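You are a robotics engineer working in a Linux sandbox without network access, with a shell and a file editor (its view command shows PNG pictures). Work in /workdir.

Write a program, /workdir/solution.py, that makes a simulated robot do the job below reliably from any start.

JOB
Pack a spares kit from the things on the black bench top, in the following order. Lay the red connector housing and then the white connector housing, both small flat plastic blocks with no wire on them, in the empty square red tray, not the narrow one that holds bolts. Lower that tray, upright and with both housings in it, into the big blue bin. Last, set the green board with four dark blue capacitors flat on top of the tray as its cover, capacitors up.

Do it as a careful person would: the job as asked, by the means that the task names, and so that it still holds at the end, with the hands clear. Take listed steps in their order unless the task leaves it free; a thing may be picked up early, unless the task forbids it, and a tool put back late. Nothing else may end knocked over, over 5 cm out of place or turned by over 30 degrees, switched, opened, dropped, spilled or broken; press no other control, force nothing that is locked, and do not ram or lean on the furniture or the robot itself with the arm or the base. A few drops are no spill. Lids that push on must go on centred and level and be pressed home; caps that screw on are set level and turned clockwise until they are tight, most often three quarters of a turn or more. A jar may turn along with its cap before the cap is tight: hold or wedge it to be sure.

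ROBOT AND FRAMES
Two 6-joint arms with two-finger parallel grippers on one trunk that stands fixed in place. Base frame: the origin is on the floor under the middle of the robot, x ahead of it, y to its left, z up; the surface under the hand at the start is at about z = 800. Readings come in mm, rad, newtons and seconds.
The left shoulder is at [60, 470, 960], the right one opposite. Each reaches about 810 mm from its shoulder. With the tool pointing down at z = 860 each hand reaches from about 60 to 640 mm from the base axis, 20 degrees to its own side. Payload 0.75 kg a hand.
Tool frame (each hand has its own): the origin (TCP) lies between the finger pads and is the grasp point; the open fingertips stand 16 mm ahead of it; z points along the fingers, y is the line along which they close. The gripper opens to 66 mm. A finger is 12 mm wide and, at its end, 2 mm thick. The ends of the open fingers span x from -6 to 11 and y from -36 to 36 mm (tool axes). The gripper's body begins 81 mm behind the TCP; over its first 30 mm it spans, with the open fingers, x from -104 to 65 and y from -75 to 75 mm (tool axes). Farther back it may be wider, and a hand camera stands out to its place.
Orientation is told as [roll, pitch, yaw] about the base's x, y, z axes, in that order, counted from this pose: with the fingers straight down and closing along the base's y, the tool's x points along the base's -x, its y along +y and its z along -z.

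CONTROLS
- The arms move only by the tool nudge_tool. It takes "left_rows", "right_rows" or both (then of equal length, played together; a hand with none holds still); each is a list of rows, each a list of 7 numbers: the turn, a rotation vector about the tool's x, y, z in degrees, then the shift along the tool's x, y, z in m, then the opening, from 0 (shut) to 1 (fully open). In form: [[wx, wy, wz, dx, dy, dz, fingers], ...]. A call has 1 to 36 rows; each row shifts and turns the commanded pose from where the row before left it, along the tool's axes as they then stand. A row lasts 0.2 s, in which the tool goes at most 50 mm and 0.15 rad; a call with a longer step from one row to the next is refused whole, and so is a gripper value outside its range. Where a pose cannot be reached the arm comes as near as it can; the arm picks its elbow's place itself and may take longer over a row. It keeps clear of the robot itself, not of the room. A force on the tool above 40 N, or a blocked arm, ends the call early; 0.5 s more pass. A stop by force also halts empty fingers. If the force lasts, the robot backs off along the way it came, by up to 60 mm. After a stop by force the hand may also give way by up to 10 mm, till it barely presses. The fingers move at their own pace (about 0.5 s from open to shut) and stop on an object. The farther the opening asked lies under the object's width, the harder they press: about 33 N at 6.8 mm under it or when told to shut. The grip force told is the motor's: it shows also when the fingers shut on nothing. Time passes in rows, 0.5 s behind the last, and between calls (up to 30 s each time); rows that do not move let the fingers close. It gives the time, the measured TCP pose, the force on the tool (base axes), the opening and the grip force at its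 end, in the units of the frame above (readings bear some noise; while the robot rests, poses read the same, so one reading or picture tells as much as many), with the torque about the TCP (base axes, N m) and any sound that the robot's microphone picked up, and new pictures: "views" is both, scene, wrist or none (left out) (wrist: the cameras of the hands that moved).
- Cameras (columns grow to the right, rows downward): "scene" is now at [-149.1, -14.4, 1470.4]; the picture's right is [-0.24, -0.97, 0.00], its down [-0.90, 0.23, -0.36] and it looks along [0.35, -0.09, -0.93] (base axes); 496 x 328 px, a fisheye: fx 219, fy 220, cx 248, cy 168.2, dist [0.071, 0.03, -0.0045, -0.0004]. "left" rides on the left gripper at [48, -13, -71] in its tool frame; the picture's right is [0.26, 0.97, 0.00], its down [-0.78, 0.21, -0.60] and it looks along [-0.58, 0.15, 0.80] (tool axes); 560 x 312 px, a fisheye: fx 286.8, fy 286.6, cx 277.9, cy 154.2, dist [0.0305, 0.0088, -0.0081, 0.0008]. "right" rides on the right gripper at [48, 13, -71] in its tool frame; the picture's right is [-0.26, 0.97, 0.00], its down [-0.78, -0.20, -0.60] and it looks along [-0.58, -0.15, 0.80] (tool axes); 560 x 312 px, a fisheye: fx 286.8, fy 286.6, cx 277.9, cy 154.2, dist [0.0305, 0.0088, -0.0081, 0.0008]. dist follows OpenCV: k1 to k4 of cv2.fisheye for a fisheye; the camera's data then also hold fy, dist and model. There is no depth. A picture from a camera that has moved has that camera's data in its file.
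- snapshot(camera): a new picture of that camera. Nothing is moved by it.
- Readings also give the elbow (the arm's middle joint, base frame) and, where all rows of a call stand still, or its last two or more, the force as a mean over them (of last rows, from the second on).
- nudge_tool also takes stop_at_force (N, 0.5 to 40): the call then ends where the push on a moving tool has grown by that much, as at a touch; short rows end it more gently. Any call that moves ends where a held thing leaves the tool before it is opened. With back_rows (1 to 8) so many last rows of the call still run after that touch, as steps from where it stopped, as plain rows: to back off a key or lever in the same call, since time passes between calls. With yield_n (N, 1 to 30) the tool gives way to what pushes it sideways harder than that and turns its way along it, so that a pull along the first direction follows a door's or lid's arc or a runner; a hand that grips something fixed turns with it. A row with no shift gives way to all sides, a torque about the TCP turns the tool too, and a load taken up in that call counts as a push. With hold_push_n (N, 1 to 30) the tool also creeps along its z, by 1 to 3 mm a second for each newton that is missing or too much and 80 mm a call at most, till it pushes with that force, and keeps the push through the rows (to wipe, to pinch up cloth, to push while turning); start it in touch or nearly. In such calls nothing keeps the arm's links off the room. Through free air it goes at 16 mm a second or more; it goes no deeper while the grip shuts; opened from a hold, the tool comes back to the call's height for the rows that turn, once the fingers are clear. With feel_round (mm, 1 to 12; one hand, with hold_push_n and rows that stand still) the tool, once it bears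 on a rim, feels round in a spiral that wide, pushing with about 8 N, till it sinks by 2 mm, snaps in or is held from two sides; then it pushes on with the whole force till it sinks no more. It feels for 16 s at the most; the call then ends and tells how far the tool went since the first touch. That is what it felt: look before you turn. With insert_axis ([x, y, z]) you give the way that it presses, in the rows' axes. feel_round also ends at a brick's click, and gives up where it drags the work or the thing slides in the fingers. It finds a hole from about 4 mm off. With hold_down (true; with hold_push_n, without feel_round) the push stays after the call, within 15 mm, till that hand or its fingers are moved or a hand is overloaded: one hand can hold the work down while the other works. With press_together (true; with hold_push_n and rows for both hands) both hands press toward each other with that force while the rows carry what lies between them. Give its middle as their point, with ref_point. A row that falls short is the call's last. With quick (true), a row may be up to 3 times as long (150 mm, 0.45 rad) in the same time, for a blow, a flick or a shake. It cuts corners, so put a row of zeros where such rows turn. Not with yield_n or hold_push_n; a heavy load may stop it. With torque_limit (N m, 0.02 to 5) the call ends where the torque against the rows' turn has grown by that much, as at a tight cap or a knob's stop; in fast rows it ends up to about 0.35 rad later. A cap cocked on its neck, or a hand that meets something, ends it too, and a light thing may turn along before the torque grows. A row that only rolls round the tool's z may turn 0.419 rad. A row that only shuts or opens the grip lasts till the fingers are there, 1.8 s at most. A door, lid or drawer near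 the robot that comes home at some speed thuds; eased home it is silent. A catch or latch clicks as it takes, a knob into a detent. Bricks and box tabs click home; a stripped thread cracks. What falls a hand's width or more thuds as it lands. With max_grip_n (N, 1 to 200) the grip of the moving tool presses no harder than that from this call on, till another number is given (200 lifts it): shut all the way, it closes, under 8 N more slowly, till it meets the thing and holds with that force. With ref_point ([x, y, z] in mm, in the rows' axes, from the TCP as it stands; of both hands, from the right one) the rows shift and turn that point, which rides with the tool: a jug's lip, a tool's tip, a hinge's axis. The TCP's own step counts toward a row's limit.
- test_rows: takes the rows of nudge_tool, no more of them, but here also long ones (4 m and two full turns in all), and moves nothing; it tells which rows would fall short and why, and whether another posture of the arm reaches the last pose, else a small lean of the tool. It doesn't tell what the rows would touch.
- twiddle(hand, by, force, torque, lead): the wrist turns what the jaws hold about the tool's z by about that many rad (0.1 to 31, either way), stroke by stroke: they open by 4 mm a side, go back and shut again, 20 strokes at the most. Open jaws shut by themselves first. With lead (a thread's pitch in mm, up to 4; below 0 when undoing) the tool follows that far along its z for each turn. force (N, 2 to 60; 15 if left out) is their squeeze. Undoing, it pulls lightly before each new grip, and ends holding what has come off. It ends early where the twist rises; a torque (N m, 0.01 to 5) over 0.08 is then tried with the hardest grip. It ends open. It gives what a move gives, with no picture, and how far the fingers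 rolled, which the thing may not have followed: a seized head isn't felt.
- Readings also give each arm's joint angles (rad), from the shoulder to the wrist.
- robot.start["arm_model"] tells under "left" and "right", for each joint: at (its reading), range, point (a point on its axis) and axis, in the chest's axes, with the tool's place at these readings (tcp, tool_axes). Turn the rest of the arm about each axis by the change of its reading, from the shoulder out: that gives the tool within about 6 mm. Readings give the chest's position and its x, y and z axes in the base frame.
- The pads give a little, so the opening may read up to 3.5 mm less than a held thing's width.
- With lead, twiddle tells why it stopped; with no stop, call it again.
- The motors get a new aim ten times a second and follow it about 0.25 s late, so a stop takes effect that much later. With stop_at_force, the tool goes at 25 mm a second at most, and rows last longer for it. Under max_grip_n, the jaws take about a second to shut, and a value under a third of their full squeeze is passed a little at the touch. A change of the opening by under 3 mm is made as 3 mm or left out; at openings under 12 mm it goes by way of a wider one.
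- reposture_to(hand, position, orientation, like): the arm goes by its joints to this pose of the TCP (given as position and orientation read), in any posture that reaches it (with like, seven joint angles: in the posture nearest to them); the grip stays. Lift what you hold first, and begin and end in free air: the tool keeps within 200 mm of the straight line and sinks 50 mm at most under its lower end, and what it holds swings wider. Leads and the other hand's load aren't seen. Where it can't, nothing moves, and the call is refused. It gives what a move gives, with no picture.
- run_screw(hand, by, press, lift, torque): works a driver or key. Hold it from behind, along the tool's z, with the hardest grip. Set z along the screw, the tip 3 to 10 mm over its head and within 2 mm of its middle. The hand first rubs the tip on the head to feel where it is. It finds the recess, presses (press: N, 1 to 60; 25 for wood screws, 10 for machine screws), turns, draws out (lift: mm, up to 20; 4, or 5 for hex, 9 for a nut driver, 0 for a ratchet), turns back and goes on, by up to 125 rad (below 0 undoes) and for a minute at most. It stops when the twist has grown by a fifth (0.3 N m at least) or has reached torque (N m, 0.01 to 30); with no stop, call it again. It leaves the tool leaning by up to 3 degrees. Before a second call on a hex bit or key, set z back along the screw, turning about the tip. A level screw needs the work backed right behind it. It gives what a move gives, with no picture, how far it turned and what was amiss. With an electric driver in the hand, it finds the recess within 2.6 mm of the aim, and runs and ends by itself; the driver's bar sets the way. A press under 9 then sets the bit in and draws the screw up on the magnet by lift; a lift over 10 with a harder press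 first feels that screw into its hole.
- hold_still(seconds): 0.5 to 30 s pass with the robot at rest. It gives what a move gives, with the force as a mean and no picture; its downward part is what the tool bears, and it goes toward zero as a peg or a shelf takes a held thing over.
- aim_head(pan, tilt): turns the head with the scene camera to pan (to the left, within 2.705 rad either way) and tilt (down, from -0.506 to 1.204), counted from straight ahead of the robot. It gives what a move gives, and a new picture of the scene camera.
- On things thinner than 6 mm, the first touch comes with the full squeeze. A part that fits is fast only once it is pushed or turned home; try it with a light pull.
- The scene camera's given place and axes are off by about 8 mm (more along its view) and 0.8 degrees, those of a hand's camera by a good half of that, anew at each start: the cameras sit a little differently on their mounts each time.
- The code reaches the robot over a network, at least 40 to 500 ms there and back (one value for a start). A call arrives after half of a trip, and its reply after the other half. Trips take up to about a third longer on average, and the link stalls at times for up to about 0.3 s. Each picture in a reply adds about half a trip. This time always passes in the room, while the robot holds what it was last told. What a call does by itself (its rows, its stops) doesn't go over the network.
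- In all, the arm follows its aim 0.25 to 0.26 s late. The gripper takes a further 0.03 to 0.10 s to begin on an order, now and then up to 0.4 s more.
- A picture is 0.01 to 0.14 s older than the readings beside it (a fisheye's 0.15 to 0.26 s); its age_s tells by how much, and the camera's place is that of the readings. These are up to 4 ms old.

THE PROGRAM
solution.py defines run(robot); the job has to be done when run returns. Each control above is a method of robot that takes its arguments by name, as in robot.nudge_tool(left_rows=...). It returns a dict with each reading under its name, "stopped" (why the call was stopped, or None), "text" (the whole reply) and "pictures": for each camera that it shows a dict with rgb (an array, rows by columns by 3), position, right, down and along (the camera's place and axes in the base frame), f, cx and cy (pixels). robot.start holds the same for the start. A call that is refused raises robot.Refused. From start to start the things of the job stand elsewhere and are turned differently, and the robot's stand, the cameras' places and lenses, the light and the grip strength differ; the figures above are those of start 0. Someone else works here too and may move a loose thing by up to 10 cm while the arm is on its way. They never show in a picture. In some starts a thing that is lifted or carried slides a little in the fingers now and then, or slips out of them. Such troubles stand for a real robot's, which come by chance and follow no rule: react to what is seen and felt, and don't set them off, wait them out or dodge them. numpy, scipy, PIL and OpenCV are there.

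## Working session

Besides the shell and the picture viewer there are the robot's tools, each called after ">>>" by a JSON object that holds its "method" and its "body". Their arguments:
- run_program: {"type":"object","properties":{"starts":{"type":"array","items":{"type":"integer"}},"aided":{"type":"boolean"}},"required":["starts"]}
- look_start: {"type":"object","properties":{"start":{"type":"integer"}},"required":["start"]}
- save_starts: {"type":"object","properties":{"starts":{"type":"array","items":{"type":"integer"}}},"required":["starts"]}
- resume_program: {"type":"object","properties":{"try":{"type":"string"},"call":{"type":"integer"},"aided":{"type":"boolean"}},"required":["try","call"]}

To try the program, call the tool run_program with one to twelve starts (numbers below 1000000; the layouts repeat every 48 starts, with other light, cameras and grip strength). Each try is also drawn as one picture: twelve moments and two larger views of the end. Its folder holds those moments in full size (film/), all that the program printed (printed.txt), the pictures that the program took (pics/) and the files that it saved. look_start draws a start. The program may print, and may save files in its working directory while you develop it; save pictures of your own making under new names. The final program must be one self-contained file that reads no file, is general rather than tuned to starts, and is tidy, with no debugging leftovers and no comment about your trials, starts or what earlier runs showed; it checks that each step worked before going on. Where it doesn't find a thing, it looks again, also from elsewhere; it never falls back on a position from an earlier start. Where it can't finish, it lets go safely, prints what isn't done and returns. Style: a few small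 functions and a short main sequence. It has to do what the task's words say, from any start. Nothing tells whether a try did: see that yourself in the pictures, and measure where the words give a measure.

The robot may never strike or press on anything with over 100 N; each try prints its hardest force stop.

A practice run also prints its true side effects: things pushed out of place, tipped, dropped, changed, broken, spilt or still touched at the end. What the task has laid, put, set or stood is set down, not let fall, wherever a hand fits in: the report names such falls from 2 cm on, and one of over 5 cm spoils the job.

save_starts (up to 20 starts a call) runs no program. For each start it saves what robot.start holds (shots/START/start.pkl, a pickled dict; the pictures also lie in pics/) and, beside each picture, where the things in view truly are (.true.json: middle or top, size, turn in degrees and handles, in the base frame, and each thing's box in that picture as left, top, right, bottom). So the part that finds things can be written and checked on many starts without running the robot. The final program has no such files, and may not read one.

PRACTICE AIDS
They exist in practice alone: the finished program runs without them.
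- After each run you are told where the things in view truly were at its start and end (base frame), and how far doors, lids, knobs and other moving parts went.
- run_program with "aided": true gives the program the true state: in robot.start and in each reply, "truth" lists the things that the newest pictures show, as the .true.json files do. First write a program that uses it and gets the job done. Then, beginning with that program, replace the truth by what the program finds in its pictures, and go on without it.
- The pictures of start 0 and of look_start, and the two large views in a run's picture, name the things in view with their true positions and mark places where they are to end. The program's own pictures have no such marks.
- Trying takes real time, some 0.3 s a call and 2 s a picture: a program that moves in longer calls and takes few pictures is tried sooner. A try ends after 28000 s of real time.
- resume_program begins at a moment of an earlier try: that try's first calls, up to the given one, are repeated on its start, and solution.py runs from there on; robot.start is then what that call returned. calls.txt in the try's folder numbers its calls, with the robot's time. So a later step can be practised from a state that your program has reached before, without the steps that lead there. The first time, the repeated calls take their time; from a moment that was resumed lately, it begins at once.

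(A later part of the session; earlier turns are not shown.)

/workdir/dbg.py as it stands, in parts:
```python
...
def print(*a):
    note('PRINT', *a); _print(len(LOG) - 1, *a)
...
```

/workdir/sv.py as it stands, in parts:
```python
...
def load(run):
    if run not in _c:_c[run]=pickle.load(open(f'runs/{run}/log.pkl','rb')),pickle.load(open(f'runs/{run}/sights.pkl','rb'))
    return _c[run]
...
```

```bash
cd /workdir && cat src/d_arm.py src/e_bench.py
```

```text
# ---------------------------------------------------------------- the arms

class Arm:
    """One arm. It takes and gives true poses: the readings, corrected by what its camera has seen."""

    def __init__(self, robot, side):
        self.robot, self.side = robot, side
        start = robot.start
        self.shoulder = np.add(start["arm_model"][side]["point"][1], start["chest position"])
        self.home = shift(250, 0.85 * self.shoulder[1], 1050) @ DOWN
        self.twist, self.rise = np.eye(4), 0.0
        self.setbacks = []
        self.read(start)
        self.command, self.opening, self.astray = self.reading, WIDEST, False
        self.mount = inv(self.reading) @ camera_pose(start["pictures"][side])

    def read(self, reply):
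        self.reading = shift(*reply[self.side + "_position"])
        orientation = Rotation.from_euler("xyz", reply[self.side + "_orientation"])
        self.reading[:3, :3] = orientation.as_matrix() @ DOWN[:3, :3]
        self.gap, self.joints = reply[self.side + "_finger_gap"], list(reply[self.side + "_joint angles"])

    def swing(self, pose):
        """The turn of the whole arm about its shoulder."""
        return turn(z=self.bearing(apply(pose, (0, 0, -WRIST))))

    def error(self, pose):
        """What takes a read pose to the true one. It stems from the joints, and so swings round with the arm."""
        swing = self.swing(pose)
        return shift(z=self.rise) @ about(pose[:3, 3], swing @ self.twist @ swing.T)

    def as_true(self, pose):
        return self.error(pose) @ pose

    def as_read(self, pose):
        return inv(self.error(inv(self.error(pose)) @ pose)) @ pose

    @property
    def pose(self):
        return self.as_true(self.reading)

    @property
    def lead(self):
        return (self.command - self.reading)[:3, 3]

    def bearing(self, point):
        return np.arctan2(*(point - self.shoulder)[1::-1])

    def span(self, pose):
        """The way from the shoulder to the wrist centre."""
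        return apply(self.as_read(pose), (0, 0, -WRIST)) - self.shoulder

    def posture(self, pose):
        """The wrist's x and y, the TCP's z, the tool's lean in its own axes, its yaw from the arm's bearing."""
        wrist, upright = apply(pose, (0, 0, -WRIST)), pose @ DOWN
        yaw = yaw_of(upright)
        lean = lean_of((turn(z=-yaw) @ upright)[:3, 2])
        return np.r_[wrist[:2], pose[2, 3], lean[:2], wrap(yaw - self.bearing(wrist))]

    def pose_in(self, posture):
        x, y, z, lean_x, lean_y, yaw = posture
        tool = turn(z=yaw + self.bearing(np.array([x, y, 0]))) @ turn(lean_x, lean_y) @ DOWN
        return shift(*(WRIST * tool[:2, 2] + (x, y)), z) @ tool

    def strain(self, pose):
        """How near the pose takes the arm to a limit or to a straight wrist; from 1 on it is too near."""
        span = self.span(pose)
        if not 200 < norm(span) < REACH - 8:
            return np.inf
        slope = np.arccos(norm(span) / 606) - np.arcsin(span[2] / norm(span))
        forearm = np.r_[np.cos(slope) * span[:2] / norm(span[:2]), -np.sin(slope)]
        bend = np.arccos(forearm @ pose[:3, 2])
        return max(norm(span) / (REACH - 8), abs(self.posture(pose)[5]) / 2.7, 0.4 / bend, bend / 2.05)

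    def misgiving(self, pose):
        """How like the pose is to those in which something has gone wrong."""
        return sum(max(0, 1.5 - 3 * norm(rotvec(inv(pose) @ bad))) for bad in self.setbacks if apart(pose, bad) < 30)

    def raised(self, pose, height):
        """The pose at this height or above, drawn toward the shoulder as far as the reach demands."""
        pose = shift(z=max(0, height - pose[2, 3])) @ pose
        x, y, z = self.span(pose)
        excess = max(0, 1 - np.sqrt(REACH ** 2 - z ** 2) / np.hypot(x, y))
        return shift(-excess * x, -excess * y) @ pose

    def route(self, start, end, pace):
        """Poses on a smooth way that stays in reach, and keeps a held thing as level as at both ends."""
        start, end = self.posture(start), self.posture(end)
        for count in itertools.count(1):
            shares = (1 - np.cos(np.linspace(0, np.pi, count + 1))) / 2
            path = [self.raised(self.pose_in(start + (end - start) * share), 0) for share in shares]
            steps = [inv(before) @ after for before, after in zip(path, path[1:])]
            if all(norm(step[:3, 3]) < 48 * pace and norm(rotvec(step)) < 0.145 for step in steps):
                return path[1:]

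    def play(self, commands, **options):
        """Take the commanded pose through these. Returns the last reply."""
        rows = []
        for before, after in zip([self.command] + commands, commands):
            step = inv(before) @ after
            rows.append([*np.degrees(rotvec(step)), *(step[:3, 3] / 1000), self.opening / WIDEST])
        for first in range(0, len(rows), 36):
            reply = self.robot.nudge_tool(**{self.side + "_rows": np.array(rows[first:first + 36]).tolist()},
                                          **options)
            self.read(reply)
            if reply["stopped"] or "out of reach" in reply["text"]:
                self.command, self.astray = self.reading, True
                raise Failed(f"the {self.side} arm stopped short: {reply['stopped'] or 'out of reach'}")
        self.command = commands[-1]
        return reply

    def go(self, *poses, pace=1.0):
        legs = zip([self.as_true(self.command), *poses], poses)
        self.play([self.as_read(pose) for start, end in legs for pose in self.route(start, end, pace)])

    def lift(self, height):
        """Rise straight up. The joints' friction pulls a rising hand inward, so the command leads outward."""
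        start = self.as_true(self.command)
        if start[2, 3] < height - 5:
            span = self.span(start)[:2]
            start = shift(*(4 * span / norm(span)), 15) @ start
            self.go(start, shift(z=max(0, height - start[2, 3])) @ start, pace=0.6)

    def travel(self, pose, height=SAFE):
        """Go up to the height, across, and down to the pose."""
        self.lift(height)
        self.go(self.raised(pose, height))
        if pose[2, 3] < height:
            self.go(pose, pace=0.6)

    def lower(self, pose):
        """Come down in short steps, until there or until the hand bears on something, and then ease off.

        The command keeps its lead over the hand. Returns how far above the pose the hand ended.
        """
        sideways = np.clip(self.lead[:2], -8, 8)
        while (above := self.pose[2, 3] - pose[2, 3]) > 1.5 and self.lead[2] > -4:
            if above > 5:
                sideways = np.clip(self.lead[:2], -8, 8)
            self.go(shift(*sideways, self.lead[2] + max(0, above - 10)) @ pose, pace=0.2)
        if self.lead[2] < -2:
            self.go(shift(z=4 - self.lead[2]) @ self.as_true(self.command))
        return above

    def reset(self, pose):
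        """Go by the joints to a pose in free air; the commanded pose is then known exactly."""
        aim = self.as_read(pose)
        orientation = Rotation.from_matrix((aim @ DOWN)[:3, :3]).as_euler("xyz")
        self.read(self.robot.reposture_to(hand=self.side, position=aim[:3, 3].tolist(),
                                          orientation=orientation.tolist(), like=self.joints))
        self.command, self.astray = aim, False

    def regain(self):
        """After a move that stopped short, rise clear and take up a known command again."""
        if self.astray:
            self.lift(self.pose[2, 3] + 50)
            self.reset(self.raised(self.pose, self.pose[2, 3] + 15))

    def park(self):
        if apart(self.pose, self.home) > 40 or self.pose[2, 3] < SAFE:
            self.travel(self.home)

    def grip(self, opening, force=FIRM):
        self.opening = min(opening, WIDEST)
        self.play([self.command] * 2, max_grip_n=force)

    def view(self, screens=()):
        picture = self.play([self.command], views="wrist")["pictures"][self.side]
        fingers = both_fingers(FINGER_FRONT, self.gap) + both_fingers(FINGER_BACK, self.gap)
        return View(picture, self.pose @ self.mount, [*screens, *(apply(self.pose, body) for body in fingers)])

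    def vantage(self, shape, point):
        """A pose from which the hand's camera has the whole of a thing at this point before it."""
        distance = 160 + 0.33 * shape.size.max()
        poses = [shift(*point) @ turn(z=self.bearing(point)) @ turn(y=-pitch)
                 @ shift(20 - 0.42 * distance, 0, distance) @ DOWN for pitch in np.arange(0, 0.7, 0.1)]
        return next((pose for pose in poses if self.strain(pose) < 0.99), self.raised(poses[-1], SAFE))

    def level(self, seen, level):
        """Correct the readings so that a thing seen standing at this level does so. Returns its pose."""
        upright = turn(*-lean_of(seen[:3, 2]))
        levelled = about(self.pose[:3, 3], upright) @ seen
        step = level - levelled[2, 3]
        if abs(self.rise + step) > 9:
            return seen
        swing = self.swing(self.reading)
        self.twist, self.rise = swing.T @ upright @ swing @ self.twist, self.rise + step
        return shift(z=step) @ levelled

    def calibrate_mount(self):
        """Find where the camera truly sits, from the open fingers against the room's bright wall."""
        for pitch in (1.1, 1.25, 0.95):
            self.go(shift(380, 0.64 * self.shoulder[1], 1150) @ turn(y=-pitch) @ DOWN)
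            view = View(self.view().picture, self.mount)
            fingers = fit(view, FINGERS, np.eye(4), self.mount[:3, 3],
                          np.array([0.006, 0.006, 0.006, 6, 6, 8]), (25, 18, 10, 5, 3, 2))
            if fingers.fitting > 0.8:
                self.mount = inv(fingers.pose) @ self.mount
                return
        print(f"The {self.side} camera does not make out its fingers; its place is taken as given.")


# ---------------------------------------------------------------- where the things are

class Bench:
    """The things' places as last seen, and the looking that keeps them true."""

    def __init__(self, robot, arms):
        self.robot, self.arms = robot, arms
        self.places = {}
        self.busy = None   # the arm that is over the bench
        self.front = None  # the bench reaches at least to this x, since things were found standing there

    def use(self, arm):
        self.busy = arm
        for other in self.arms:
            if other is not arm:
                other.park()

    def over(self, support, place):
        """Whether the place lies within the support's rim."""
        if support not in self.places:
            return False
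        return (np.abs((inv(self.places[support]) @ place)[:2, 3]) < support.size[:2] / 2 - 10).all()

    def ground(self, shape, place):
        """The height at which the thing would stand at this place."""
        in_bin = shape is not BIN and self.over(BIN, place)
        on_tray = shape not in (BIN, TRAY) and self.over(TRAY, place)
        return BENCH + in_bin * BIN_FLOOR + on_tray * (TRAY_HEIGHT if shape is BOARD else TRAY_FLOOR)

    def settle(self, shape, place):
        """Note a thing's place; what it bears has gone with it, by the least turn that its outline allows."""
        if shape in (BIN, TRAY) and shape in self.places:
            before = self.places[shape]
            turned = turn(z=wrap(yaw_of(place) - yaw_of(before), np.pi / 2))
            motion = shift(*place[:3, 3]) @ turned @ shift(*-before[:3, 3])
            for other, old in list(self.places.items()):
                if other not in (BIN, shape) and self.over(shape, old):
                    self.places[other] = motion @ old
        self.places[shape] = place

    def seated(self, shape):
        """Whether the thing is where its step is to leave it."""
        step = STEPS[shape]
        if shape not in self.places or step.support not in self.places:
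            return False
        local = inv(self.places[step.support]) @ self.places[shape]
        inside = (np.abs(local[:2, 3]) < step.play).all()
        flat = tilt_of(local) < 0.08 and abs(local[2, 3] - step.seats[0][2, 3]) < 7
        square = abs(wrap(yaw_of(local), np.pi)) < 0.15
        return inside and (shape in HOUSINGS or flat) and (shape is not BOARD or square)

    def room(self, points, leaving_out):
        """The least distance from the points to the things and the robot's base."""
        least = min(100.0, norm(np.maximum(points[:, ::2] - PLINTH, 0), axis=1).min())
        for shape, place in self.places.items():
            if shape not in leaving_out:
                centres, halves = np.transpose(shape.blocks, (1, 0, 2))
                beyond = np.abs(apply(inv(place), points)[:, None] - centres) - halves
                least = min(least, np.sqrt((np.maximum(beyond, 0) ** 2).sum(axis=2).min()))
        return least

    def screens(self, shape, held=None):
        """What may hide the thing or be taken for it: a held thing, and the board with its white parts."""
        screens = {BOARD: self.places.get(BOARD), **dict([held] if held else [])}
        return [apply(place, body) for other, place in screens.items() if other is not shape and place is not None
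                for body in [other.parts[0][1], *(lattice(*block, step=500) for block in other.blocks)]]

    def sight(self, arm, shape, guess, whole=False, held=None):
        """Look for the thing at or near the guess, from where the hand is. Notes and returns its place, or None.

        whole: the hand stands back to see all of it, so that a large thing also tells how the hand leans.
        """
        view, pivot = arm.view(self.screens(shape, held)), arm.pose[:3, 3]
        gauge = whole and shape not in HOUSINGS
        least = (0.5 if shape in HOUSINGS else 0.15) + 0.15 * whole
        doubt = (0.04, 4) if gauge else (0.005, 1.5) if shape in HOUSINGS else (0.01, 2)
        level = self.ground(shape, guess)
        seen = refit(view, shape, shift(*guess[:2, 3], level) @ turn(z=yaw_of(guess)), pivot, doubt)
        if merit(seen) < (0.93 if gauge else 0.82) or seen.visible < least:
            found = locate(view, shape, around(guess, 130), level, pivot, doubt)
            seen = max(seen, found, key=lambda tried: merit(tried) * (tried.visible > least))
        lookalikes = whole and (shape is TRAY or shape is WHITE and not self.over(TRAY, seen.pose))
        if seen.fitting < (0.73 if lookalikes else 0.6) or seen.visible < least:
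            return None
        place = seen.pose @ turn(z=shape.period * round((yaw_of(guess) - yaw_of(seen.pose)) / shape.period))
        if gauge and seen.fitting > 0.73 and seen.visible > 0.45 and tilt_of(place) < 0.06:
            place = arm.level(place, self.ground(shape, place))
        self.settle(shape, place)
        return place

    def overview(self, pan=0.0, tilt=0.85):
        self.use(None)
        return self.robot.aim_head(pan=pan, tilt=tilt)["pictures"]["scene"]

    def glimpses(self, picture, shape):
        """Likely places of the thing in a picture of the head camera, the best first."""
        view = View(picture, camera_pose(picture), self.screens(shape))
        return [place for score, place in search(view, shape, BENCH_AREA, BENCH, 3) if score > 0.2]

    def guesses(self, shape):
        """Where to look: where the thing was, where the head sees something like it, then all over."""
        if shape in self.places:
            yield self.places[shape]
        for pan, tilt in ((0, 0.85), (-0.3, 1.05)):
            yield from self.glimpses(self.overview(pan, tilt), shape)
        for y, x in itertools.product(range(-400, 401, 160), (280, 480)):
            yield shift(x, y, BENCH)

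    def inspect(self, arm, shape, guess):
        self.use(arm)
        arm.opening = WIDEST
        arm.travel(arm.vantage(shape, guess[:3, 3]))
        return self.sight(arm, shape, guess, whole=True)

    def find(self, shape, arm=None):
        """Find the thing in the middle of a hand camera's view, that of the nearer hand unless one is named."""
        for guess in self.guesses(shape):
            for _ in range(3):
                nearer = min(self.arms, key=lambda arm: norm(guess[:3, 3] - arm.shoulder))
                seen = self.inspect(arm or nearer, shape, guess)
                if seen is None:
                    break
                if apart(seen, guess) < 40:
                    return seen
                guess = seen
        self.places.pop(shape, None)
        raise Lost(f"the {shape.name} is not to be found")

    def calibrate(self, arm, shape, picture):
        """Learn how the hand is truly turned: its tilt from a standing thing, its yaw from the head's picture of it."""
        self.places[shape] = arm.level(self.find(shape, arm), BENCH)
        seen, view = self.find(shape, arm), View(picture, camera_pose(picture))
        told = locate(view, shape, around(seen, 40), BENCH, view.camera[:3, 3], (0.01, 8))
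        error = wrap(yaw_of(told.pose) - yaw_of(seen), np.pi / 2)
        if told.fitting > 0.5 and abs(error) < 0.2:
            arm.twist = turn(z=error) @ arm.twist
            self.find(shape, arm)
        else:
            print(f"The {arm.side} hand's yaw is taken as read.")

    def survey(self):
        """Calibrate both hands, and get to know where everything is."""
        for arm in self.arms:
            arm.calibrate_mount()
            arm.park()
            arm.reset(arm.home)
        picture = self.overview()
        for shape in (BOARD, BIN, TRAY, RED, WHITE):
            for place in self.glimpses(picture, shape)[:1]:
                self.places[shape] = place
        for arm, shape in zip(self.arms, (BOARD, BIN)):
            self.calibrate(arm, shape, picture)
            self.find(TRAY, arm)
        for shape in HOUSINGS:
            self.find(shape)
        self.front = min(place[0, 3] - shape.size[1] / 3 for shape, place in self.places.items())

    def peek(self):
        """If the board lies on the tray, see whether the tray has stayed under it."""
        board, tray = self.places[BOARD], self.places[TRAY]
        if apart(board, tray) < 30:
            view = self.busy.view()
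            tray = shift(*(apply(board, (*overhang(view, board), 0)) - tray[:3, 3])[:2]) @ tray
            view.clear *= view.uncovered(self.screens(TRAY))
            seen = refit(view, TRAY, tray, self.busy.pose[:3, 3], (0.005, 1))
            self.settle(TRAY, seen.pose if seen.fitting > 0.8 and seen.visible > 0.2 else tray)
            self.places[BOARD] = board

    def review(self, shape):
        """Look again at all that this thing's step may have changed."""
        if shape not in HOUSINGS:
            self.find(BIN)
        if shape is BOARD and apart(self.find(BOARD), self.places[TRAY]) < 110:
            self.peek()
            return
        self.find(TRAY)
        for housing in HOUSINGS[:1 if shape is RED else 2]:
            if self.sight(self.busy, housing, self.places[housing], whole=True) is None:
                self.find(housing)
```

```bash
cd /workdir && cat src/a_geom.py src/b_shapes.py src/c_vision.py; cat dbg.py mk.sh nt.sh ed.py
```

```text
"""Pack a spares kit: two housings into the tray, the tray into the bin, the board on top.

Lengths are in mm, angles in rad, poses are 4 x 4 matrices in the base frame.
A thing's pose has its origin in the middle of its underside.
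"""
import contextlib
import itertools
from collections import namedtuple

import cv2
import numpy as np
from numpy.linalg import inv, norm
from scipy.optimize import least_squares
from scipy.spatial.transform import Rotation

BENCH = 800.0                           # height of the bench top
BENCH_AREA = ((150, 620), (-560, 560))  # x and y spans in which loose things are sought
PLINTH = (184.0, 840.0)                 # x and z of the edge of the robot's own base, which the hands shun
SAFE = 950.0                            # height of the TCP at which an empty hand clears all things
SAG = 32.0                              # how far a rising hand may stay below its command
TIP = 16.0                              # fingertips ahead of the TCP
WRIST = 200.0                           # wrist centre behind the TCP
REACH = 580.0                           # shoulder to wrist centre; farther out, friction reads as force
WIDEST = 66.0                           # full opening of the gripper
FIRM, GENTLE = 200, 12                  # limits of the grip force, in N
DOWN = np.diag([-1.0, 1.0, -1.0, 1.0])  # fingers down, closing along y


class Failed(Exception):
    """A step did not work, and may be tried again."""


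class Lost(Exception):
    """A thing is nowhere to be seen."""


# ---------------------------------------------------------------- geometry

def shift(x=0.0, y=0.0, z=0.0):
    pose = np.eye(4)
    pose[:3, 3] = x, y, z
    return pose


def turn(x=0.0, y=0.0, z=0.0):
    pose = np.eye(4)
    pose[:3, :3] = cv2.Rodrigues(np.array([x, y, z], float))[0]
    return pose


def about(point, rotation):
    return shift(*point) @ rotation @ shift(*-point)


def rotvec(pose):
    return Rotation.from_matrix(pose[:3, :3]).as_rotvec()


def apply(pose, points):
    return np.asarray(points, float) @ pose[:3, :3].T + pose[:3, 3]


def wrap(angle, period=2 * np.pi):
    return (angle + period / 2) % period - period / 2


def lean_of(axis):
    """Rotation vector that takes the vertical onto this axis."""
    side = np.cross([0, 0, 1], axis)
    return side / (norm(side) + 1e-12) * np.arctan2(norm(side), axis[2])


def yaw_of(pose):
    level = turn(*-lean_of(pose[:3, 2])) @ pose
    return np.arctan2(level[1, 0], level[0, 0])


def tilt_of(pose):
    return norm(lean_of(pose[:3, 2]))


def apart(a, b):
    """Level distance between two poses."""
    return norm(a[:2, 3] - b[:2, 3])


def around(pose, distance):
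    """The part of the bench within this distance of the pose, as x and y spans."""
    return [np.clip((middle - distance, middle + distance), *span) + (0, 5)
            for middle, span in zip(pose[:2, 3], BENCH_AREA)]


def ring(length, width, radius, z, centre=(0, 0)):
    """Points round a level rectangle with rounded corners."""
    points = []
    for quarter, corner in enumerate([(1, 1), (-1, 1), (-1, -1), (1, -1)]):
        middle = centre + np.multiply(corner, (length / 2 - radius, width / 2 - radius))
        for angle in (quarter + np.linspace(0, 1, 5 if radius else 1)) * np.pi / 2:
            points.append([*(middle + radius * np.array([np.cos(angle), np.sin(angle)])), z])
    return np.array(points)


def prism(length, width, radius, low, high, centre=(0, 0)):
    return np.vstack([ring(length, width, radius, z, centre) for z in (low, high)])


def lattice(centre, half, step=10):
    """Points that fill a box."""
    axes = [np.linspace(c - h, c + h, int(2 * h / step) + 2) for c, h in zip(centre, half)]
    return np.stack(np.meshgrid(*axes), -1).reshape(-1, 3)


def both_fingers(points, gap):
    """One finger's points, given from its pad outward, for both sides of the gap."""
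    return [(np.array(points, float) + (0, gap / 2, 0)) * (1, side, 1) for side in (1, -1)]


# ---------------------------------------------------------------- the things and the hand

def whiteness(r, g, b):
    """High where it is bright and without tint; glare turns the red housing a pale pink, which must not count."""
    purity = 2 * np.min([r, g, b], 0) - np.max([r, g, b], 0) - 4 * np.maximum(r - g - 18, 0)
    return np.maximum(purity, 0) ** 3 / 4e4


# Each colour is a function of red, green and blue, with the levels for "surely not" and "surely".
COLOURS = {
    "red": (lambda r, g, b: r - g, 15, 45),
    "pink": (lambda r, g, b: np.minimum(np.minimum(r - g, 3 * (b - g) + 15), 110), 25, 60),
    "white": (whiteness, 20, 80),
    "blue": (lambda r, g, b: np.minimum(b - r, 80), 25, 60),
    "green": (lambda r, g, b: g - b / 2, 48, 75),
    "violet": (lambda r, g, b: b - g, 20, 50),
    "lid": (lambda r, g, b: g - b, -50, -20),
    "dark": (lambda r, g, b: -np.clip(np.max([r, g, b], 0), 75, 135), -135, -75),
}

# pose: the tool in the thing's frame; hover: height above it for the last look;
# opening, release: of the fingers; gaps: between which they read when they hold the thing.
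Grasp = namedtuple("Grasp", "pose hover opening release gaps force cost")


class Shape:
    """A thing's model.

    parts: (colour, corner points of a convex body, number of outline samples)
    faces: (colour, level outline, width of the unlike border round it), for the coarse search
    blocks: (centre, half size) of boxes that the hand has to keep clear of
    masts: convex bodies that hide the outline of the first part
    forms: the other shapes in which it may show
    """

    def __init__(self, name, parts, faces=(), blocks=(), grasps=(), masts=(), forms=(), period=np.pi, lowest=-1):
        self.name, self.parts, self.faces, self.blocks, self.grasps = name, parts, faces, blocks, grasps
        self.masts, self.forms, self.period, self.lowest = masts, forms, period, lowest
        self.size = np.ptp(np.vstack([part[1] for part in parts]), axis=0)


def headings(count):
    return [turn(z=2 * np.pi * index / count) for index in range(count)]


def housing_shape(name, colour, shown):
    """A housing is pinched across its width or, failing that, its length, fingertips near the bench.

    It may lie flat or on its side. shown: how far down from the top its sides may have its colour.
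    """
    grasps = [Grasp(heading @ shift(z=max(6 * pitch, -12 * pitch) - 0.5) @ turn(y=pitch) @ shift(z=TIP) @ DOWN,
                    28, width + 20, width + 8, (4, width + 8), FIRM, 2 * abs(pitch) + width / 20)
              for heading, width in zip(headings(4), (14, 28, 14, 28))
              for pitch in (0, -0.22, 0.22, -0.42, 0.42, -0.6, 0.6)]
    usual, *others = ([(colour, prism(28, width, 0, (1 - share) * height, height), 40)]
                      for width, height in ((14, 9), (9, 14)) for share in shown)
    return Shape(name, usual, [(colour, ring(30, 16, 0, 7), 9)], [((0, 0, 4.5), (14, 7, 4.5))], grasps,
                 forms=[Shape(name, parts) for parts in others])


def tray_grasps():
    """The tray is pinched deep in the middle of a wall, the fingers leaning as the wall does.

    The grip is gentle: a hard one would jerk a sagging tray level and flick the housings out.
    """
    return [Grasp(heading @ shift(0, -wall, TRAY_HEIGHT) @ turn(x=0.37) @ shift(z=9 * abs(pitch) - 15.5)
                  @ turn(y=pitch) @ shift(z=TIP) @ side @ DOWN, 38, 26, 24, (0.5, 7), GENTLE, 3 * abs(pitch))
            for heading, wall in zip(headings(4), (49.5, 52, 49.5, 52))
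            for side in headings(2) for pitch in (0, -0.2, 0.2, -0.4, 0.4)]


def board_grasps():
    """The board is taken across its capacitors, a finger in the notch between each pair."""
    return [Grasp(shift(*CLUSTER, BOARD_HEIGHT - 25) @ heading @ turn(y=pitch) @ shift(z=TIP) @ DOWN,
                  42, WIDEST, WIDEST, (50, 64.5), FIRM, 10 * abs(pitch))
            for heading in headings(4) for pitch in (0, -0.18, 0.18)]


def walls(length, width, thickness, height):
    along = [((0, side * (width - thickness) / 2, height / 2), (length / 2, thickness / 2, height / 2))
             for side in (1, -1)]
    across = [((side * (length - thickness) / 2, 0, height / 2), (thickness / 2, width / 2, height / 2))
              for side in (1, -1)]
    return along + across


def hand_points(opening):
    """Points all over the fingers, their rail and the camera's mount, in the tool's frame."""
    finger = []
    for depth in range(-16, 82, 6):
        width, thickness = (np.interp(depth, (-16, 14, 46), sizes) for sizes in ((6, 15, 28), (2, 15, 26)))
        finger += itertools.product((-width, 0, width), (0, thickness / 2, thickness), [-depth])
    body = [((0, 0, -96), (25, 75, 15)), ((-20, 0, -96), (85, 30, 15)), ((52, 0, -78), (13, 25, 12))]
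    return np.vstack(both_fingers(finger, opening) + [lattice(*box, step=14) for box in body])


TRAY_FLOOR, TRAY_HEIGHT, BIN_FLOOR, BIN_HEIGHT, BOARD_HEIGHT = 3.0, 22.0, 4.0, 80.0, 51.0
CAPACITORS = np.array([(-37.6, -4.0), (-38.6, 30.0), (-4.6, -6.0), (-4.6, 29.0)])
CLUSTER = CAPACITORS.mean(axis=0)

RED = housing_shape("red housing", "pink", [1])
WHITE = housing_shape("white housing", "white", [0, 1])
TRAY = Shape("tray",
             [("red", np.vstack([prism(118.7, 113.7, 19, 20.5, TRAY_HEIGHT), ring(81, 76, 5, 0)]), 80)],
             [("red", ring(118, 113, 19, TRAY_HEIGHT), 14)], walls(118, 113, 16, TRAY_HEIGHT), tray_grasps())
BIN = Shape("bin",
            [("blue", np.vstack([prism(214, 274, 19, 78.5, BIN_HEIGHT), ring(180, 240, 8, 0)]), 100)],
            [("blue", ring(214, 274, 19, BIN_HEIGHT), 20)], walls(214, 274, 14, BIN_HEIGHT))
BOARD = Shape("board",
              [("green", prism(126, 106, 0, 1, 2.6), 80)]
              + [("lid", ring(22.8, 22.8, 11.4, 50.8, centre), 16) for centre in CAPACITORS],
              [("green", ring(126, 106, 0, 2), 12), ("violet", ring(66, 66, 16, 48, CLUSTER), 12)],
              [((0, 0, 9), (63, 53, 9)), ((*CLUSTER, 25.5), (33, 33, 25.5))], board_grasps(),
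              [prism(35, 35, 17.5, 2, 52, centre) for centre in CAPACITORS], period=2 * np.pi)
HOUSINGS = (RED, WHITE)

FINGER_END = [(6, 2, 16), (6, 0, 16), (-3.8, 0, 16), (12.1, 14.9, -14), (-21.5, 4.9, -34)]
FINGER_FRONT = FINGER_END + [(15, 21, -28), (15, 3, -28), (-21.5, 25, -34)]
FINGER_BACK = [(x, y, z) for x in (17, -30) for y, z in ((3, -28), (36, -28), (3, -60), (45, -60))]
FINGERS = Shape("fingers", [("dark", end, 60) for end in both_fingers(FINGER_END, WIDEST)], lowest=-13)

# support: what the thing goes in or on; seats: its good poses there; play: how far from the support's
# middle it may end; landmark: what is looked at before it is set down.
Step = namedtuple("Step", "support seats play landmark")
IN_TRAY = Step(TRAY, [side @ shift(17, 0, TRAY_FLOOR) @ heading for side in headings(8) for heading in headings(12)],
               (40, 38), TRAY)
STEPS = {
    RED: IN_TRAY,
    WHITE: IN_TRAY,
    TRAY: Step(BIN, [shift(0, y, BIN_FLOOR) @ heading for y in (-38, 38) for heading in headings(4)], (40, 70), BIN),
    BOARD: Step(TRAY, [shift(z=TRAY_HEIGHT) @ heading for heading in headings(2)], (8, 8), BIN),
}


# ---------------------------------------------------------------- seeing

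# fitting: the share of the visible outline that lies on edges; visible: the share of the outline in sight.
Fit = namedtuple("Fit", "pose fitting visible")


def camera_pose(picture):
    pose = shift(*picture["position"])
    axes = np.column_stack([picture["right"], picture["down"], picture["along"]])
    pose[:3, :3] = Rotation.from_matrix(axes).as_matrix()
    return pose


def balanced(rgb):
    """The picture's channels, smoothed, with the colour cast of its grey parts taken out."""
    rgb = cv2.GaussianBlur(rgb.astype(np.float32), (0, 0), 0.7)
    grey = rgb[(np.ptp(rgb, axis=2) < 0.25 * rgb.max(axis=2)) & (rgb.max(axis=2) < 240)]
    cast = np.median(grey / grey.mean(axis=1, keepdims=True), axis=0) if len(grey) else 1
    return cv2.split(rgb / np.float32(cast))


class View:
    """A picture with its camera's pose, and the bodies that block its sight."""

    def __init__(self, picture, camera, screens=()):
        self.picture, self.camera = picture, camera
        self.rgb = balanced(picture["rgb"])
        self.clear = self.uncovered(screens)

    def project(self, points):
        lens = self.picture
        x, y, z = np.moveaxis(apply(inv(self.camera), points), -1, 0)
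        off_axis = np.hypot(x, y) + 1e-9
        angle = np.minimum(np.arctan2(off_axis, z), 1.6)
        scale = angle * np.polyval([*lens["dist"][::-1], 1], angle ** 2) / off_axis
        return np.stack([lens["cx"] + lens["f"] * scale * x, lens["cy"] + lens["fy"] * scale * y], -1)

    def uncovered(self, bodies):
        """Mask of the pixels away from these convex bodies and from the picture's edge."""
        mask = np.ones(self.rgb[0].shape, np.float32)
        share = np.linspace(0, 0.5, 3)[:, None, None, None]
        for body in bodies:
            pixels = self.project((body[:, None] * share + body * (1 - share)).reshape(-1, 3))
            cv2.fillConvexPoly(mask, cv2.convexHull(pixels.round().astype(np.int32)), 0)
        return cv2.erode(mask, np.ones((5, 5), np.uint8), borderValue=0)

    def colour(self, name):
        return COLOURS[name][0](*self.rgb)

    def likeness(self, name):
        """From -1 (not this colour) to 1 (this colour); 0 where the sight is blocked."""
        low, high = COLOURS[name][1:]
        return np.clip(2 * (self.colour(name) - low) / (high - low) - 1, -1, 1) * self.clear


def sample(image, pixels):
    """The image's values at these places, 0 outside it."""
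    grid = pixels.reshape(len(pixels), -1, 2).astype(np.float32)
    return cv2.remap(image, grid, None, cv2.INTER_LINEAR).reshape(pixels.shape[:-1])


def stencil(outline, border, yaw, cell):
    """Weights that reward a face's colour inside its outline and punish it in the border."""
    half = int((norm(outline[:, :2], axis=1).max() + border) / cell) + 2
    inside = np.zeros((2 * half + 1,) * 2, np.uint8)
    corners = apply(turn(z=yaw), outline)[:, :2] / cell + half
    cv2.fillConvexPoly(inside, (corners * 16).round().astype(np.int32), 1, shift=4)
    around = (cv2.distanceTransform(1 - inside, cv2.DIST_L2, 3) * cell <= border) & (inside == 0)
    return (inside / inside.sum() - around / around.sum()).astype(np.float32) / 2


def search(view, shape, area, level, count=1):
    """The best places for a shape that stands at this level, as (score, pose), by colour alone."""
    cell = np.clip(np.ptp(shape.faces[0][1][:, 0]) / 40, 1.5, 5)
    margin = int(norm(shape.faces[0][1][:, :2], axis=1).max() / cell) + 8
    xs, ys = (np.arange(low - margin * cell, high + margin * cell, cell) for low, high in area)
    yaws = np.arange(0, shape.period, np.radians(7.5))
    scores = np.ones((len(yaws), len(ys), len(xs)), np.float32)
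    for colour, outline, border in shape.faces:
        ground = np.stack(np.broadcast_arrays(xs, ys[:, None], level + outline[0, 2]), -1)
        plan = sample(view.likeness(colour), view.project(ground))
        for score, yaw in zip(scores, yaws):
            match = cv2.filter2D(plan, -1, stencil(outline, border, yaw, cell), borderType=cv2.BORDER_CONSTANT)
            score *= np.maximum(match, 0) ** (1 / len(shape.faces))
    scores, xs, ys = scores[:, margin:-margin, margin:-margin], xs[margin:-margin], ys[margin:-margin]
    found = []
    for _ in range(count):
        k, j, i = np.unravel_index(scores.argmax(), scores.shape)
        found.append((float(scores[k, j, i]), shift(xs[i], ys[j], level) @ turn(z=yaws[k])))
        scores[:, np.hypot(xs - xs[i], ys[:, None] - ys[j]) < 30] = -1
    return found


def silhouette(body, eye, count):
    """Evenly spread points on a convex body's outline as seen from the eye, with their tangents."""
    sight = body - eye
    ahead = sight.mean(axis=0) / norm(sight.mean(axis=0))
    right = np.cross(np.eye(3)[np.abs(ahead).argmin()], ahead)
    flat = np.column_stack([sight @ right, sight @ np.cross(ahead, right)]) / (sight @ ahead)[:, None]
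    start = cv2.convexHull(1000 * flat.astype(np.float32), returnPoints=False).ravel()
    end = np.roll(start, -1)
    marks = np.r_[0, np.cumsum(norm(flat[end] - flat[start], axis=1))]
    where = np.interp((np.arange(count) + 0.5) / count * marks[-1], marks, np.arange(len(marks)))
    side = where.astype(int)
    tangents = body[end[side]] - body[start[side]]
    return body[start[side]] + tangents * (where - side)[:, None], tangents


def match_edges(view, shape, pose, span):
    """For each outline sample in sight: its point, the edge pixel within span, its normal, its strength."""
    steps = np.arange(-span - 1, span + 1.01, 0.25)
    matches = []
    for index, (colour, body, count) in enumerate(shape.parts):
        points, tangents = silhouette(body, (inv(pose) @ view.camera)[:3, 3], count)
        pixels = view.project(apply(pose, points))
        normals = (view.project(apply(pose, points + 0.01 * tangents)) - pixels)[:, ::-1] * (1, -1)
        normals /= norm(normals, axis=1, keepdims=True) + 1e-12
        clear = view.clear * view.uncovered([apply(pose, mast) for mast in shape.masts if index == 0])
        lines = pixels[:, None] + normals[:, None] * steps[:, None]
        profiles = sample(view.colour(colour), lines)
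        falls = (profiles[:, :-8] - profiles[:, 8:]) * (sample(clear, lines[:, 4:-4]) > 0.99)
        best = (falls * (1 - 0.4 * (steps[4:-4] / (span + 2)) ** 2)).argmax(axis=1)
        edges = pixels + normals * steps[best + 4, None]
        seen = (sample(clear, pixels) > 0.99) & (points[:, 2] > shape.lowest)
        matches.append([column[seen] for column in (points, edges, normals, falls.max(axis=1))])
    return [np.concatenate(column) for column in zip(*matches)]


def fit(view, shape, guess, pivot, spread, spans=(14, 8, 4, 2, 2)):
    """Lay the shape's outline on the picture's edges.

    spread: how far the guess may be off, in tilts about the pivot, in yaw and in shifts.
    """
    def posed(change):
        tilt_x, tilt_y, yaw, *step = change * spread
        return about(pivot, turn(tilt_x, tilt_y)) @ shift(*step) @ about(guess[:3, 3], turn(z=yaw)) @ guess

    def misfit(change):
        return ((view.project(apply(posed(change), points)) - edges) * normals).sum(axis=1)

    def cost(change):
        return np.r_[weights * misfit(change), change]

    change = np.zeros(6)
    for span in spans:
        points, edges, normals, strength = match_edges(view, shape, posed(change), span)
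        if len(points) < 8:
            return Fit(guess, 0, 0)
        for _ in range(3):
            weights = (strength > 10) / np.hypot(max(0.7, span / 4), misfit(change))
            change = least_squares(cost, change, method="lm", max_nfev=20).x
    fitting = (strength > 10) & (np.abs(misfit(change)) < 1.2)
    return Fit(posed(change), fitting.mean(), len(points) / sum(part[2] for part in shape.parts))


def merit(tried):
    """An outline that fits only when tilted is likely that of a thing turned another way."""
    return tried.fitting - tilt_of(tried.pose)


def refit(view, shape, guess, pivot, doubt):
    """Fit a shape that should be near the guess. doubt: of the camera's tilt and of its height."""
    size = np.ptp(view.project(apply(guess, shape.faces[0][1])), axis=0).max()
    spans = np.clip(np.round(size * np.array([0.14, 0.08, 0.04, 0.02, 0])), 2, (24, 14, 8, 4, 2))
    spread = np.array([doubt[0], doubt[0], 0.3, 25, 25, doubt[1]])
    return max((fit(view, form, guess, pivot, spread, spans) for form in (shape, *shape.forms)), key=merit)


def locate(view, shape, area, level, pivot, doubt):
    """Search for a standing shape and fit it, in each quarter turn that its outline nearly allows."""
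    quarters, enough = (1, 0.9) if shape in HOUSINGS else (round(shape.period / (np.pi / 2)), 0.4)
    fits = [refit(view, shape, place @ quarter, pivot, doubt)
            for score, place in search(view, shape, area, level, 2) if score > 0.12
            for quarter in headings(4)[:quarters]]
    return max(fits, key=lambda tried: merit(tried) * min(tried.visible, enough), default=Fit(np.eye(4), 0, 0))


def mismatch(view, shape, place):
    """The share of the pixels on and round a thing's place whose colour speaks against its being there."""
    colour, body, _ = shape.parts[0]
    outside, beyond = (view.uncovered([apply(place, body * (scale, scale, 1))]) for scale in (1, 1.6))
    wrong = view.likeness(colour) * (2 * outside - 1) > 0.5
    return (wrong[beyond == 0].sum() + 100) / (view.clear[beyond == 0].sum() + 100)


def overhang(view, board):
    """How far the tray lies off the middle of the board on it, by the red that shows round the board."""
    plane = np.mgrid[-100:101, -100:101, :1].T[0]
    red = plane[sample(view.likeness("red"), view.project(apply(board, plane))) > 0, :2]
    if len(red) < 30:
        return np.zeros(2)
    (low, high), half = np.percentile(red, (1, 99), axis=0), TRAY.size[:2] / 2 + 1
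    return np.maximum(high - half, 0) + np.minimum(low + half, 0)



# ---- development harness
import pickle, traceback, time
np.set_printoptions(suppress=True, precision=1, linewidth=170)
LOG = []
NOTES = []
SIGHTS = []
TRUE = {'tray': 'red connector tray', 'bin': 'blue rework bin', 'board': 'capacitor board', 'red housing': 'connector housing', 'white housing': 'connector housing'}
def note(*a):
    NOTES.append('%3d %s' % (len(LOG) - 1, ' '.join(str(x) for x in a)))
_print = print
def print(*a):
    note('PRINT', *a); _print(len(LOG) - 1, *a)
class Logged:
    def __init__(s, robot):
        s.robot = robot; s.start = robot.start; s.Refused = robot.Refused; LOG.append(('start', {}, robot.start))
    def __getattr__(s, name):
        def call(**k):
            r = getattr(s.robot, name)(**k); LOG.append((name, k, r)); return r
        return call
def truth(name, near=None):
    for n, k, r in LOG[::-1]:
        T = [t for t in r.get('truth', []) if t['name'] == name and 'centre' in t]
        if T:
            return min(T, key=lambda t: 0 if near is None else norm(np.subtract(t['centre'][:2], near[:2])))
FITS = []
_refit = refit
def refit(*a):
    f = _refit(*a); FITS.append(f); return f
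_sight = Bench.sight
def sight(s, arm, shape, guess, whole=False, held=None):
    reach, least = (130, 0.3) if whole else (0, 0.15)
    FITS.clear(); tw, rise = arm.twist, arm.rise
    scr = s.screens(shape, held); lvl = s.ground(shape, guess)
    p = _sight(s, arm, shape, guess, whole, held)
    SIGHTS.append(dict(i=len(LOG) - 1, side=arm.side, shape=shape.name, guess=guess, reach=reach, least=least, screens=scr, level=lvl, twist=tw, rise=rise, mount=arm.mount, place=p, held=held and held[0].name, fits=[tuple(f) for f in FITS]))
    t = truth(TRUE[shape.name], (guess if p is None else p)[:3, 3]); b = max(FITS, key=lambda f: f.fitting * (f.visible > least))
    o = 'sight %s %s r%d first %.2f/%.2f best %.2f/%.2f' % (arm.side[0], shape.name[:5], reach, FITS[0].fitting, FITS[0].visible, b.fitting, b.visible)
    if p is None: o += ' NONE'
    else:
        o += ' at %s yaw %.1f tilt %.1f moved %.1f' % (p[:3, 3], np.degrees(yaw_of(p)), np.degrees(tilt_of(p)), apart(p, guess))
        if t: o += ' err %s %.1f' % (p[:2, 3] - t['centre'][:2], np.degrees(wrap(yaw_of(p) - np.radians(t['yaw']), np.pi / 2)))
    note(o, 'tw', np.degrees(rotvec(arm.twist)), '%.1f' % arm.rise)
    return p
Bench.sight = sight
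_lower = Arm.lower
def lower(s, pose):
    n = len(LOG); e0 = (s.pose - pose)[:3, 3]; a = _lower(s, pose)
    note('lower', s.side[0], 'from', e0, 'to', (s.pose - pose)[:3, 3], 'lead', (s.command - s.reading)[:3, 3], 'calls', len(LOG) - n, 'stretch %.0f' % norm(s.span(pose)))
    return a
Arm.lower = lower
_grip = Arm.grip
def grip(s, o, *f):
    _grip(s, o, *f); note('grip', o, 'gap', s.gap, 'force', LOG[-1][2][s.side + '_gripper_force'])
Arm.grip = grip
_pick = pick
def pick(bench, arm, shape, grasp):
    note('PICK', arm.side, shape.name, 'grasp', [i for i, g in enumerate(shape.grasps) if g is grasp], 'lean %.0f' % np.degrees(tilt_of(grasp.pose @ DOWN)), 'open', grasp.opening, 't', LOG[-1][2]['t']); _pick(bench, arm, shape, grasp)
_carry = carry
def carry(bench, arm, shape, grasp, tool):
    n = len(LOG)
    try: _carry(bench, arm, shape, grasp, tool)
    finally: note('carry underside', [round(r[arm.side + '_position'][2] + arm.rise - grasp.pose[2, 3] - BENCH) for _, _, r in LOG[n:]], 'lead', (arm.command - arm.reading)[:3, 3], 'gap', arm.gap)
_overhang = overhang
def overhang(*a):
    o = _overhang(*a); note('overhang', o); return o
_mismatch = mismatch
def mismatch(*a):
    o = _mismatch(*a); note('mismatch %.2f' % o); return o
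_run = run
def run(robot):
    t0 = time.process_time()
    try:
        _run(Logged(robot))
    except Exception:
        note(traceback.format_exc()); _print(traceback.format_exc()[-600:])
    finally:
        note('END t', LOG[-1][2]['t'], 'cpu %.0f' % (time.process_time() - t0))
        pickle.dump(LOG, open('log.pkl', 'wb')); pickle.dump(SIGHTS, open('sights.pkl', 'wb')); open('notes.txt', 'w').write('\n'.join(NOTES) + '\n')
cat src/[a-f]_*.py > lib.py
cat lib.py dbg.py > solution.py
awk -v a=$2 -v b=$3 '$1>=a && $1<=b' runs/$1/notes.txt | sed 's/ tw \[.*//; s/  */ /g' | cut -c1-170
def sub(f,a,b):
    import glob
    f=glob.glob('/workdir/src/'+f+'_*.py')[0];s=open(f).read()
    assert s.count(a)==1,(f,a,s.count(a))
    open(f,'w').write(s.replace(a,b))
def between(f,a,b,new):
    import glob
    f=glob.glob('/workdir/src/'+f+'_*.py')[0];s=open(f).read()
    i=s.index(a);j=s.index(b,i) if b else len(s)
    open(f,'w').write(s[:i]+new+s[j:])
```

```bash
cd /workdir && ls; ls -d tries/* 2>/dev/null | tail -30; cat ex6.py an18.py summ.py
```

```text
D.pkl
D13.pkl
an1.py
an10.py
an11.py
an12.py
an13.py
an14.py
an15.py
an16.py
an17.py
an18.py
an2.py
an3.py
an4.py
an5.py
an6.py
an7.py
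an8.py
an9.py
base.py
cam.py
dbg.py
e1.py
ed.py
ex1.py
ex2.py
ex3.py
ex4.py
ex5.py
ex6.py
fingers.py
kin.py
lib.py
mk.sh
mkex.py
mont.py
mount.pkl
nt.sh
p1.txt
p2.txt
pics
rd.py
runs
shots
show.py
solution.py
src
src_old
start0
summ.py
sv.py
t_fill.py
t_head.py
t_hous.py
t_over.py
t_peek.py
t_plan.py
t_plan2.py
t_scene.py
t_wrist.py
tab.py
tr.py
v
vis0.py

import os, json
FORCES = %s
def things(robot):
    r = robot.aim_head(pan=0.0, tilt=0.9)
    return {n: [(t['centre'], t['tilt']) for t in r['truth'] if t['name'] == n and 'centre' in t] for n in ('red connector tray', 'connector housing')}
def run(robot):
    rng = np.random.default_rng(int.from_bytes(os.urandom(4), 'big')); out = []
    bench = Bench(robot, [Arm(robot, "left"), Arm(robot, "right")])
    play = Arm.play; seq = []
    def logged(s, *a, **k):
        r = play(s, *a, **k)
        T = [t for t in r.get('truth', []) if t['name'] == 'red connector tray' and 'centre' in t]
        if T: seq.append((round(T[0]['centre'][2] - s.reading[2, 3]), T[0]['tilt'], s.gap))
        return r
    Arm.play = logged
    try:
        bench.survey(); home = bench.places[TRAY]; home = shift(min(home[0, 3], 440), np.clip(home[1, 3], -20, 60), BENCH) @ turn(z=yaw_of(home))
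        if bench.room(apply(home, lattice((0, 0, 11), (60, 60, 11))), [TRAY, *HOUSINGS]) < 10: home = shift(*bench.places[TRAY][:3, 3]) @ turn(z=yaw_of(home))
        for _ in range(24):
            if len(out) >= 15: break
            try:
                for arm in bench.arms: arm.regain()
                todo = [h for h in HOUSINGS if not bench.seated(h)]
                if todo:
                    try: advance(bench, todo[0])
                    finally: bench.review(WHITE)
                    continue
                plan = plan_move(bench, TRAY, bench.find(TRAY), [home @ h for h in headings(8)])
                if not plan.arm: break
                force = float(rng.choice(FORCES)); arm = plan.arm; grasp = plan.grasp._replace(force=force)
                pick(bench, arm, TRAY, grasp); del seq[:-1]; rec = dict(force=force, out=None)
                try:
                    h = BENCH + 124 + grasp.pose[2, 3]; arm.lift(h); p = arm.as_true(arm.command)
                    arm.go(shift(-90, 0.1 * arm.shoulder[1]) @ about(p[:3, 3], turn(z=0.3)) @ p, pace=0.3)
                    set_down(bench, arm, TRAY, grasp, plan.goal, 14)
                except Failed as e:
                    rec['out'] = str(e)[26:]; rec['tcp'] = arm.reading[:3, 3].tolist(); rec['seq'] = list(seq); arm.grip(26); arm.regain()
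                rec.setdefault('seq', list(seq)); bench.use(None); rec.update(things(robot)); out.append(rec)
                if any(t > 30 for _, t in rec['red connector tray']): break
                bench.review(WHITE)
            except (Failed, robot.Refused) as e:
                pass
    except Lost: pass
    finally: json.dump(out, open('out.json', 'w'))
import glob,json,sys,numpy as np,collections
C=collections.defaultdict(collections.Counter)
for d in sorted(sum([glob.glob('runs/'+p+'*') for p in sys.argv[1:]],[])):
    try: O=json.load(open(d+'/out.json'))
    except Exception: print(d,'none'); continue
    for k,r in enumerate(O):
        t=r['red connector tray']; H=r['connector housing']; c=C[r['force']]; c['n']+=1
        dist=[round(float(np.hypot(h[0][0]-t[0][0][0],h[0][1]-t[0][0][1]))) for h in H] if t else []
        tilt=max([s[1] for s in r['seq']] or [0]); dz=min([s[0]-r['seq'][0][0] for s in r['seq']] or [0])
        kind='flip' if t and t[0][1]>30 else 'spill' if len(dist)<2 or max(dist)>55 else 'fall' if r['out'] else 'slide' if tilt>6 or dz<-13 else None
        if kind: c[kind]+=1; print(d[5:].replace('start',''),k,r['force'],kind,r['out'] and r['out'][:18],dist,' '.join('%d/%d'%(s[0]-r['seq'][0][0],s[1]) for s in r['seq'][1:6]))
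for f in sorted(C): print(f,dict(C[f]))
"""summ.py PREFIX: end state and troubles of aided runs"""
import pickle,glob,sys,re,numpy as np
for d in sorted(glob.glob('runs/'+sys.argv[1]+'_*'),key=lambda d:int(d.split('start')[1])):
    N=open(d+'/notes.txt').read().split('\n')
    print(d[5:],N[-2].strip(),'|',' '.join(' '.join(l.split()[2:]) for l in N if 'overhang' in l or 'mismatch' in l),'|','; '.join(l.split()[0]+l.split('PRINT')[1].replace('Trying again: ','')[:60] for l in N if 'PRINT' in l),'| NONE',[int(l.split()[0]) for l in N if 'NONE' in l], 'TRACE' if any('Traceback' in l for l in N) else '')
```

```bash
cd /workdir && cat > an19.py <<'E'
import glob,json,sys,numpy as np
for d in sorted(sum([glob.glob('runs/'+p+'*') for p in sys.argv[1:]],[])):
    try: O=json.load(open(d+'/out.json'))
    except Exception: print(d,'none'); continue
    print(d[5:],end=': ')
    for k,r in enumerate(O):
        t=r['red connector tray']; H=r['connector housing']
        dist=[round(float(np.hypot(h[0][0]-t[0][0][0],h[0][1]-t[0][0][1]))) for h in H] if t else []
        s=r['seq']
        print('%dN[%s]%s%s'%(r['force'],' '.join('%d/%d'%(x[0]-s[0][0],x[1]) for x in s[1:3]),'' if len(dist)==2 and max(dist)<30 else dist,'OUT' if r['out'] else ''),end=' ')
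    print()
E
python3 an19.py 024; python3 -c "
import json,glob
O=json.load(open(glob.glob('runs/024*')[0]+'/out.json'));print(O[0])"
```

```text
024_start11: 200N[-2/3 0/3] 12N[-3/2 -2/1] 12N[][34, 35]OUT 5N[-3/3 -2/2][33, 33] 12N[-10/3 -9/2][258, 214] 
024_start22: 5N[-1/2 2/1] 5N[-3/2 0/1] 200N[-2/2 -5/1] 5N[-3/3 0/1] 5N[-2/2 0/2] 200N[-1/2 0/1] 200N[-2/2 0/2] 5N[-1/2 1/1] 12N[-5/2 -3/1] 5N[-2/2 -3/2] 12N[-9/1 -7/0][253, 181] 
024_start29: 12N[-2/2 -2/1] 200N[-3/2 -5/1] 5N[-3/3 -8/3] 12N[-2/3 -5/2] 5N[-3/3 -7/2] 5N[-3/3 -1/2] 12N[-2/3 -1/2] 12N[-8/3 -7/2][195, 225] 200N[-2/2 -2/2] 200N[-3/2 -3/2] 5N[-2/3 -2/2] 5N[-3/2 -2/2] 200N[-6/2 -6/2][325, 264] 
024_start48: 200N[-18/18 -4/2][123, 149] 
024_start50: 12N[-2/3 -8/2] 200N[]OUT 5N[-1/2 -2/2] 200N[-2/2 -1/2] 200N[-7/2 -6/2] 5N[-2/3 -1/3] 5N[-7/3 -6/2] 12N[-3/3 -1/2] 12N[-3/3 -2/2] 12N[-3/3 -1/2] 12N[-3/3 -1/2] 12N[-3/3 -2/2] 5N[-2/3 -1/2] 5N[-3/3 -1/2] 5N[-3/2 -1/2] 
024_start54: 12N[-2/3 -2/2] 200N[-21/24 -7/1][83, 36] 
024_start65: 12N[-3/3 -2/2] 200N[-2/2 -2/2] 200N[-1/2 -1/1] 5N[-8/2 -17/5] 12N[-3/2 -1/1] 12N[-2/2 -2/1] 5N[-2/3 -1/1] 5N[-10/3 -9/2][242, 95] 
024_start78: 5N[-1/3 -2/2] 12N[-2/2 -3/1] 5N[-2/3 -2/1] 5N[][] 
{'force': 200.0, 'out': None, 'seq': [[-14, 1, 2.0], [-16, 3, 2.0], [-14, 3, 2.0], [-16, 1, 2.0], [-16, 1, 2.0], [-16, 1, 2.0], [-15, 1, 2.0], [-15, 1, 2.0], [-14, 1, 2.0], [-15, 1, 2.0], [-15, 0, 24.0], [-112, 0, 24.0]], 'red connector tray': [[[448.0, 71.0, 811.0], 0]], 'connector housing': [[[456.0, 86.0, 808.0], 0], [[447.0, 56.0, 808.0], 0]]}
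```

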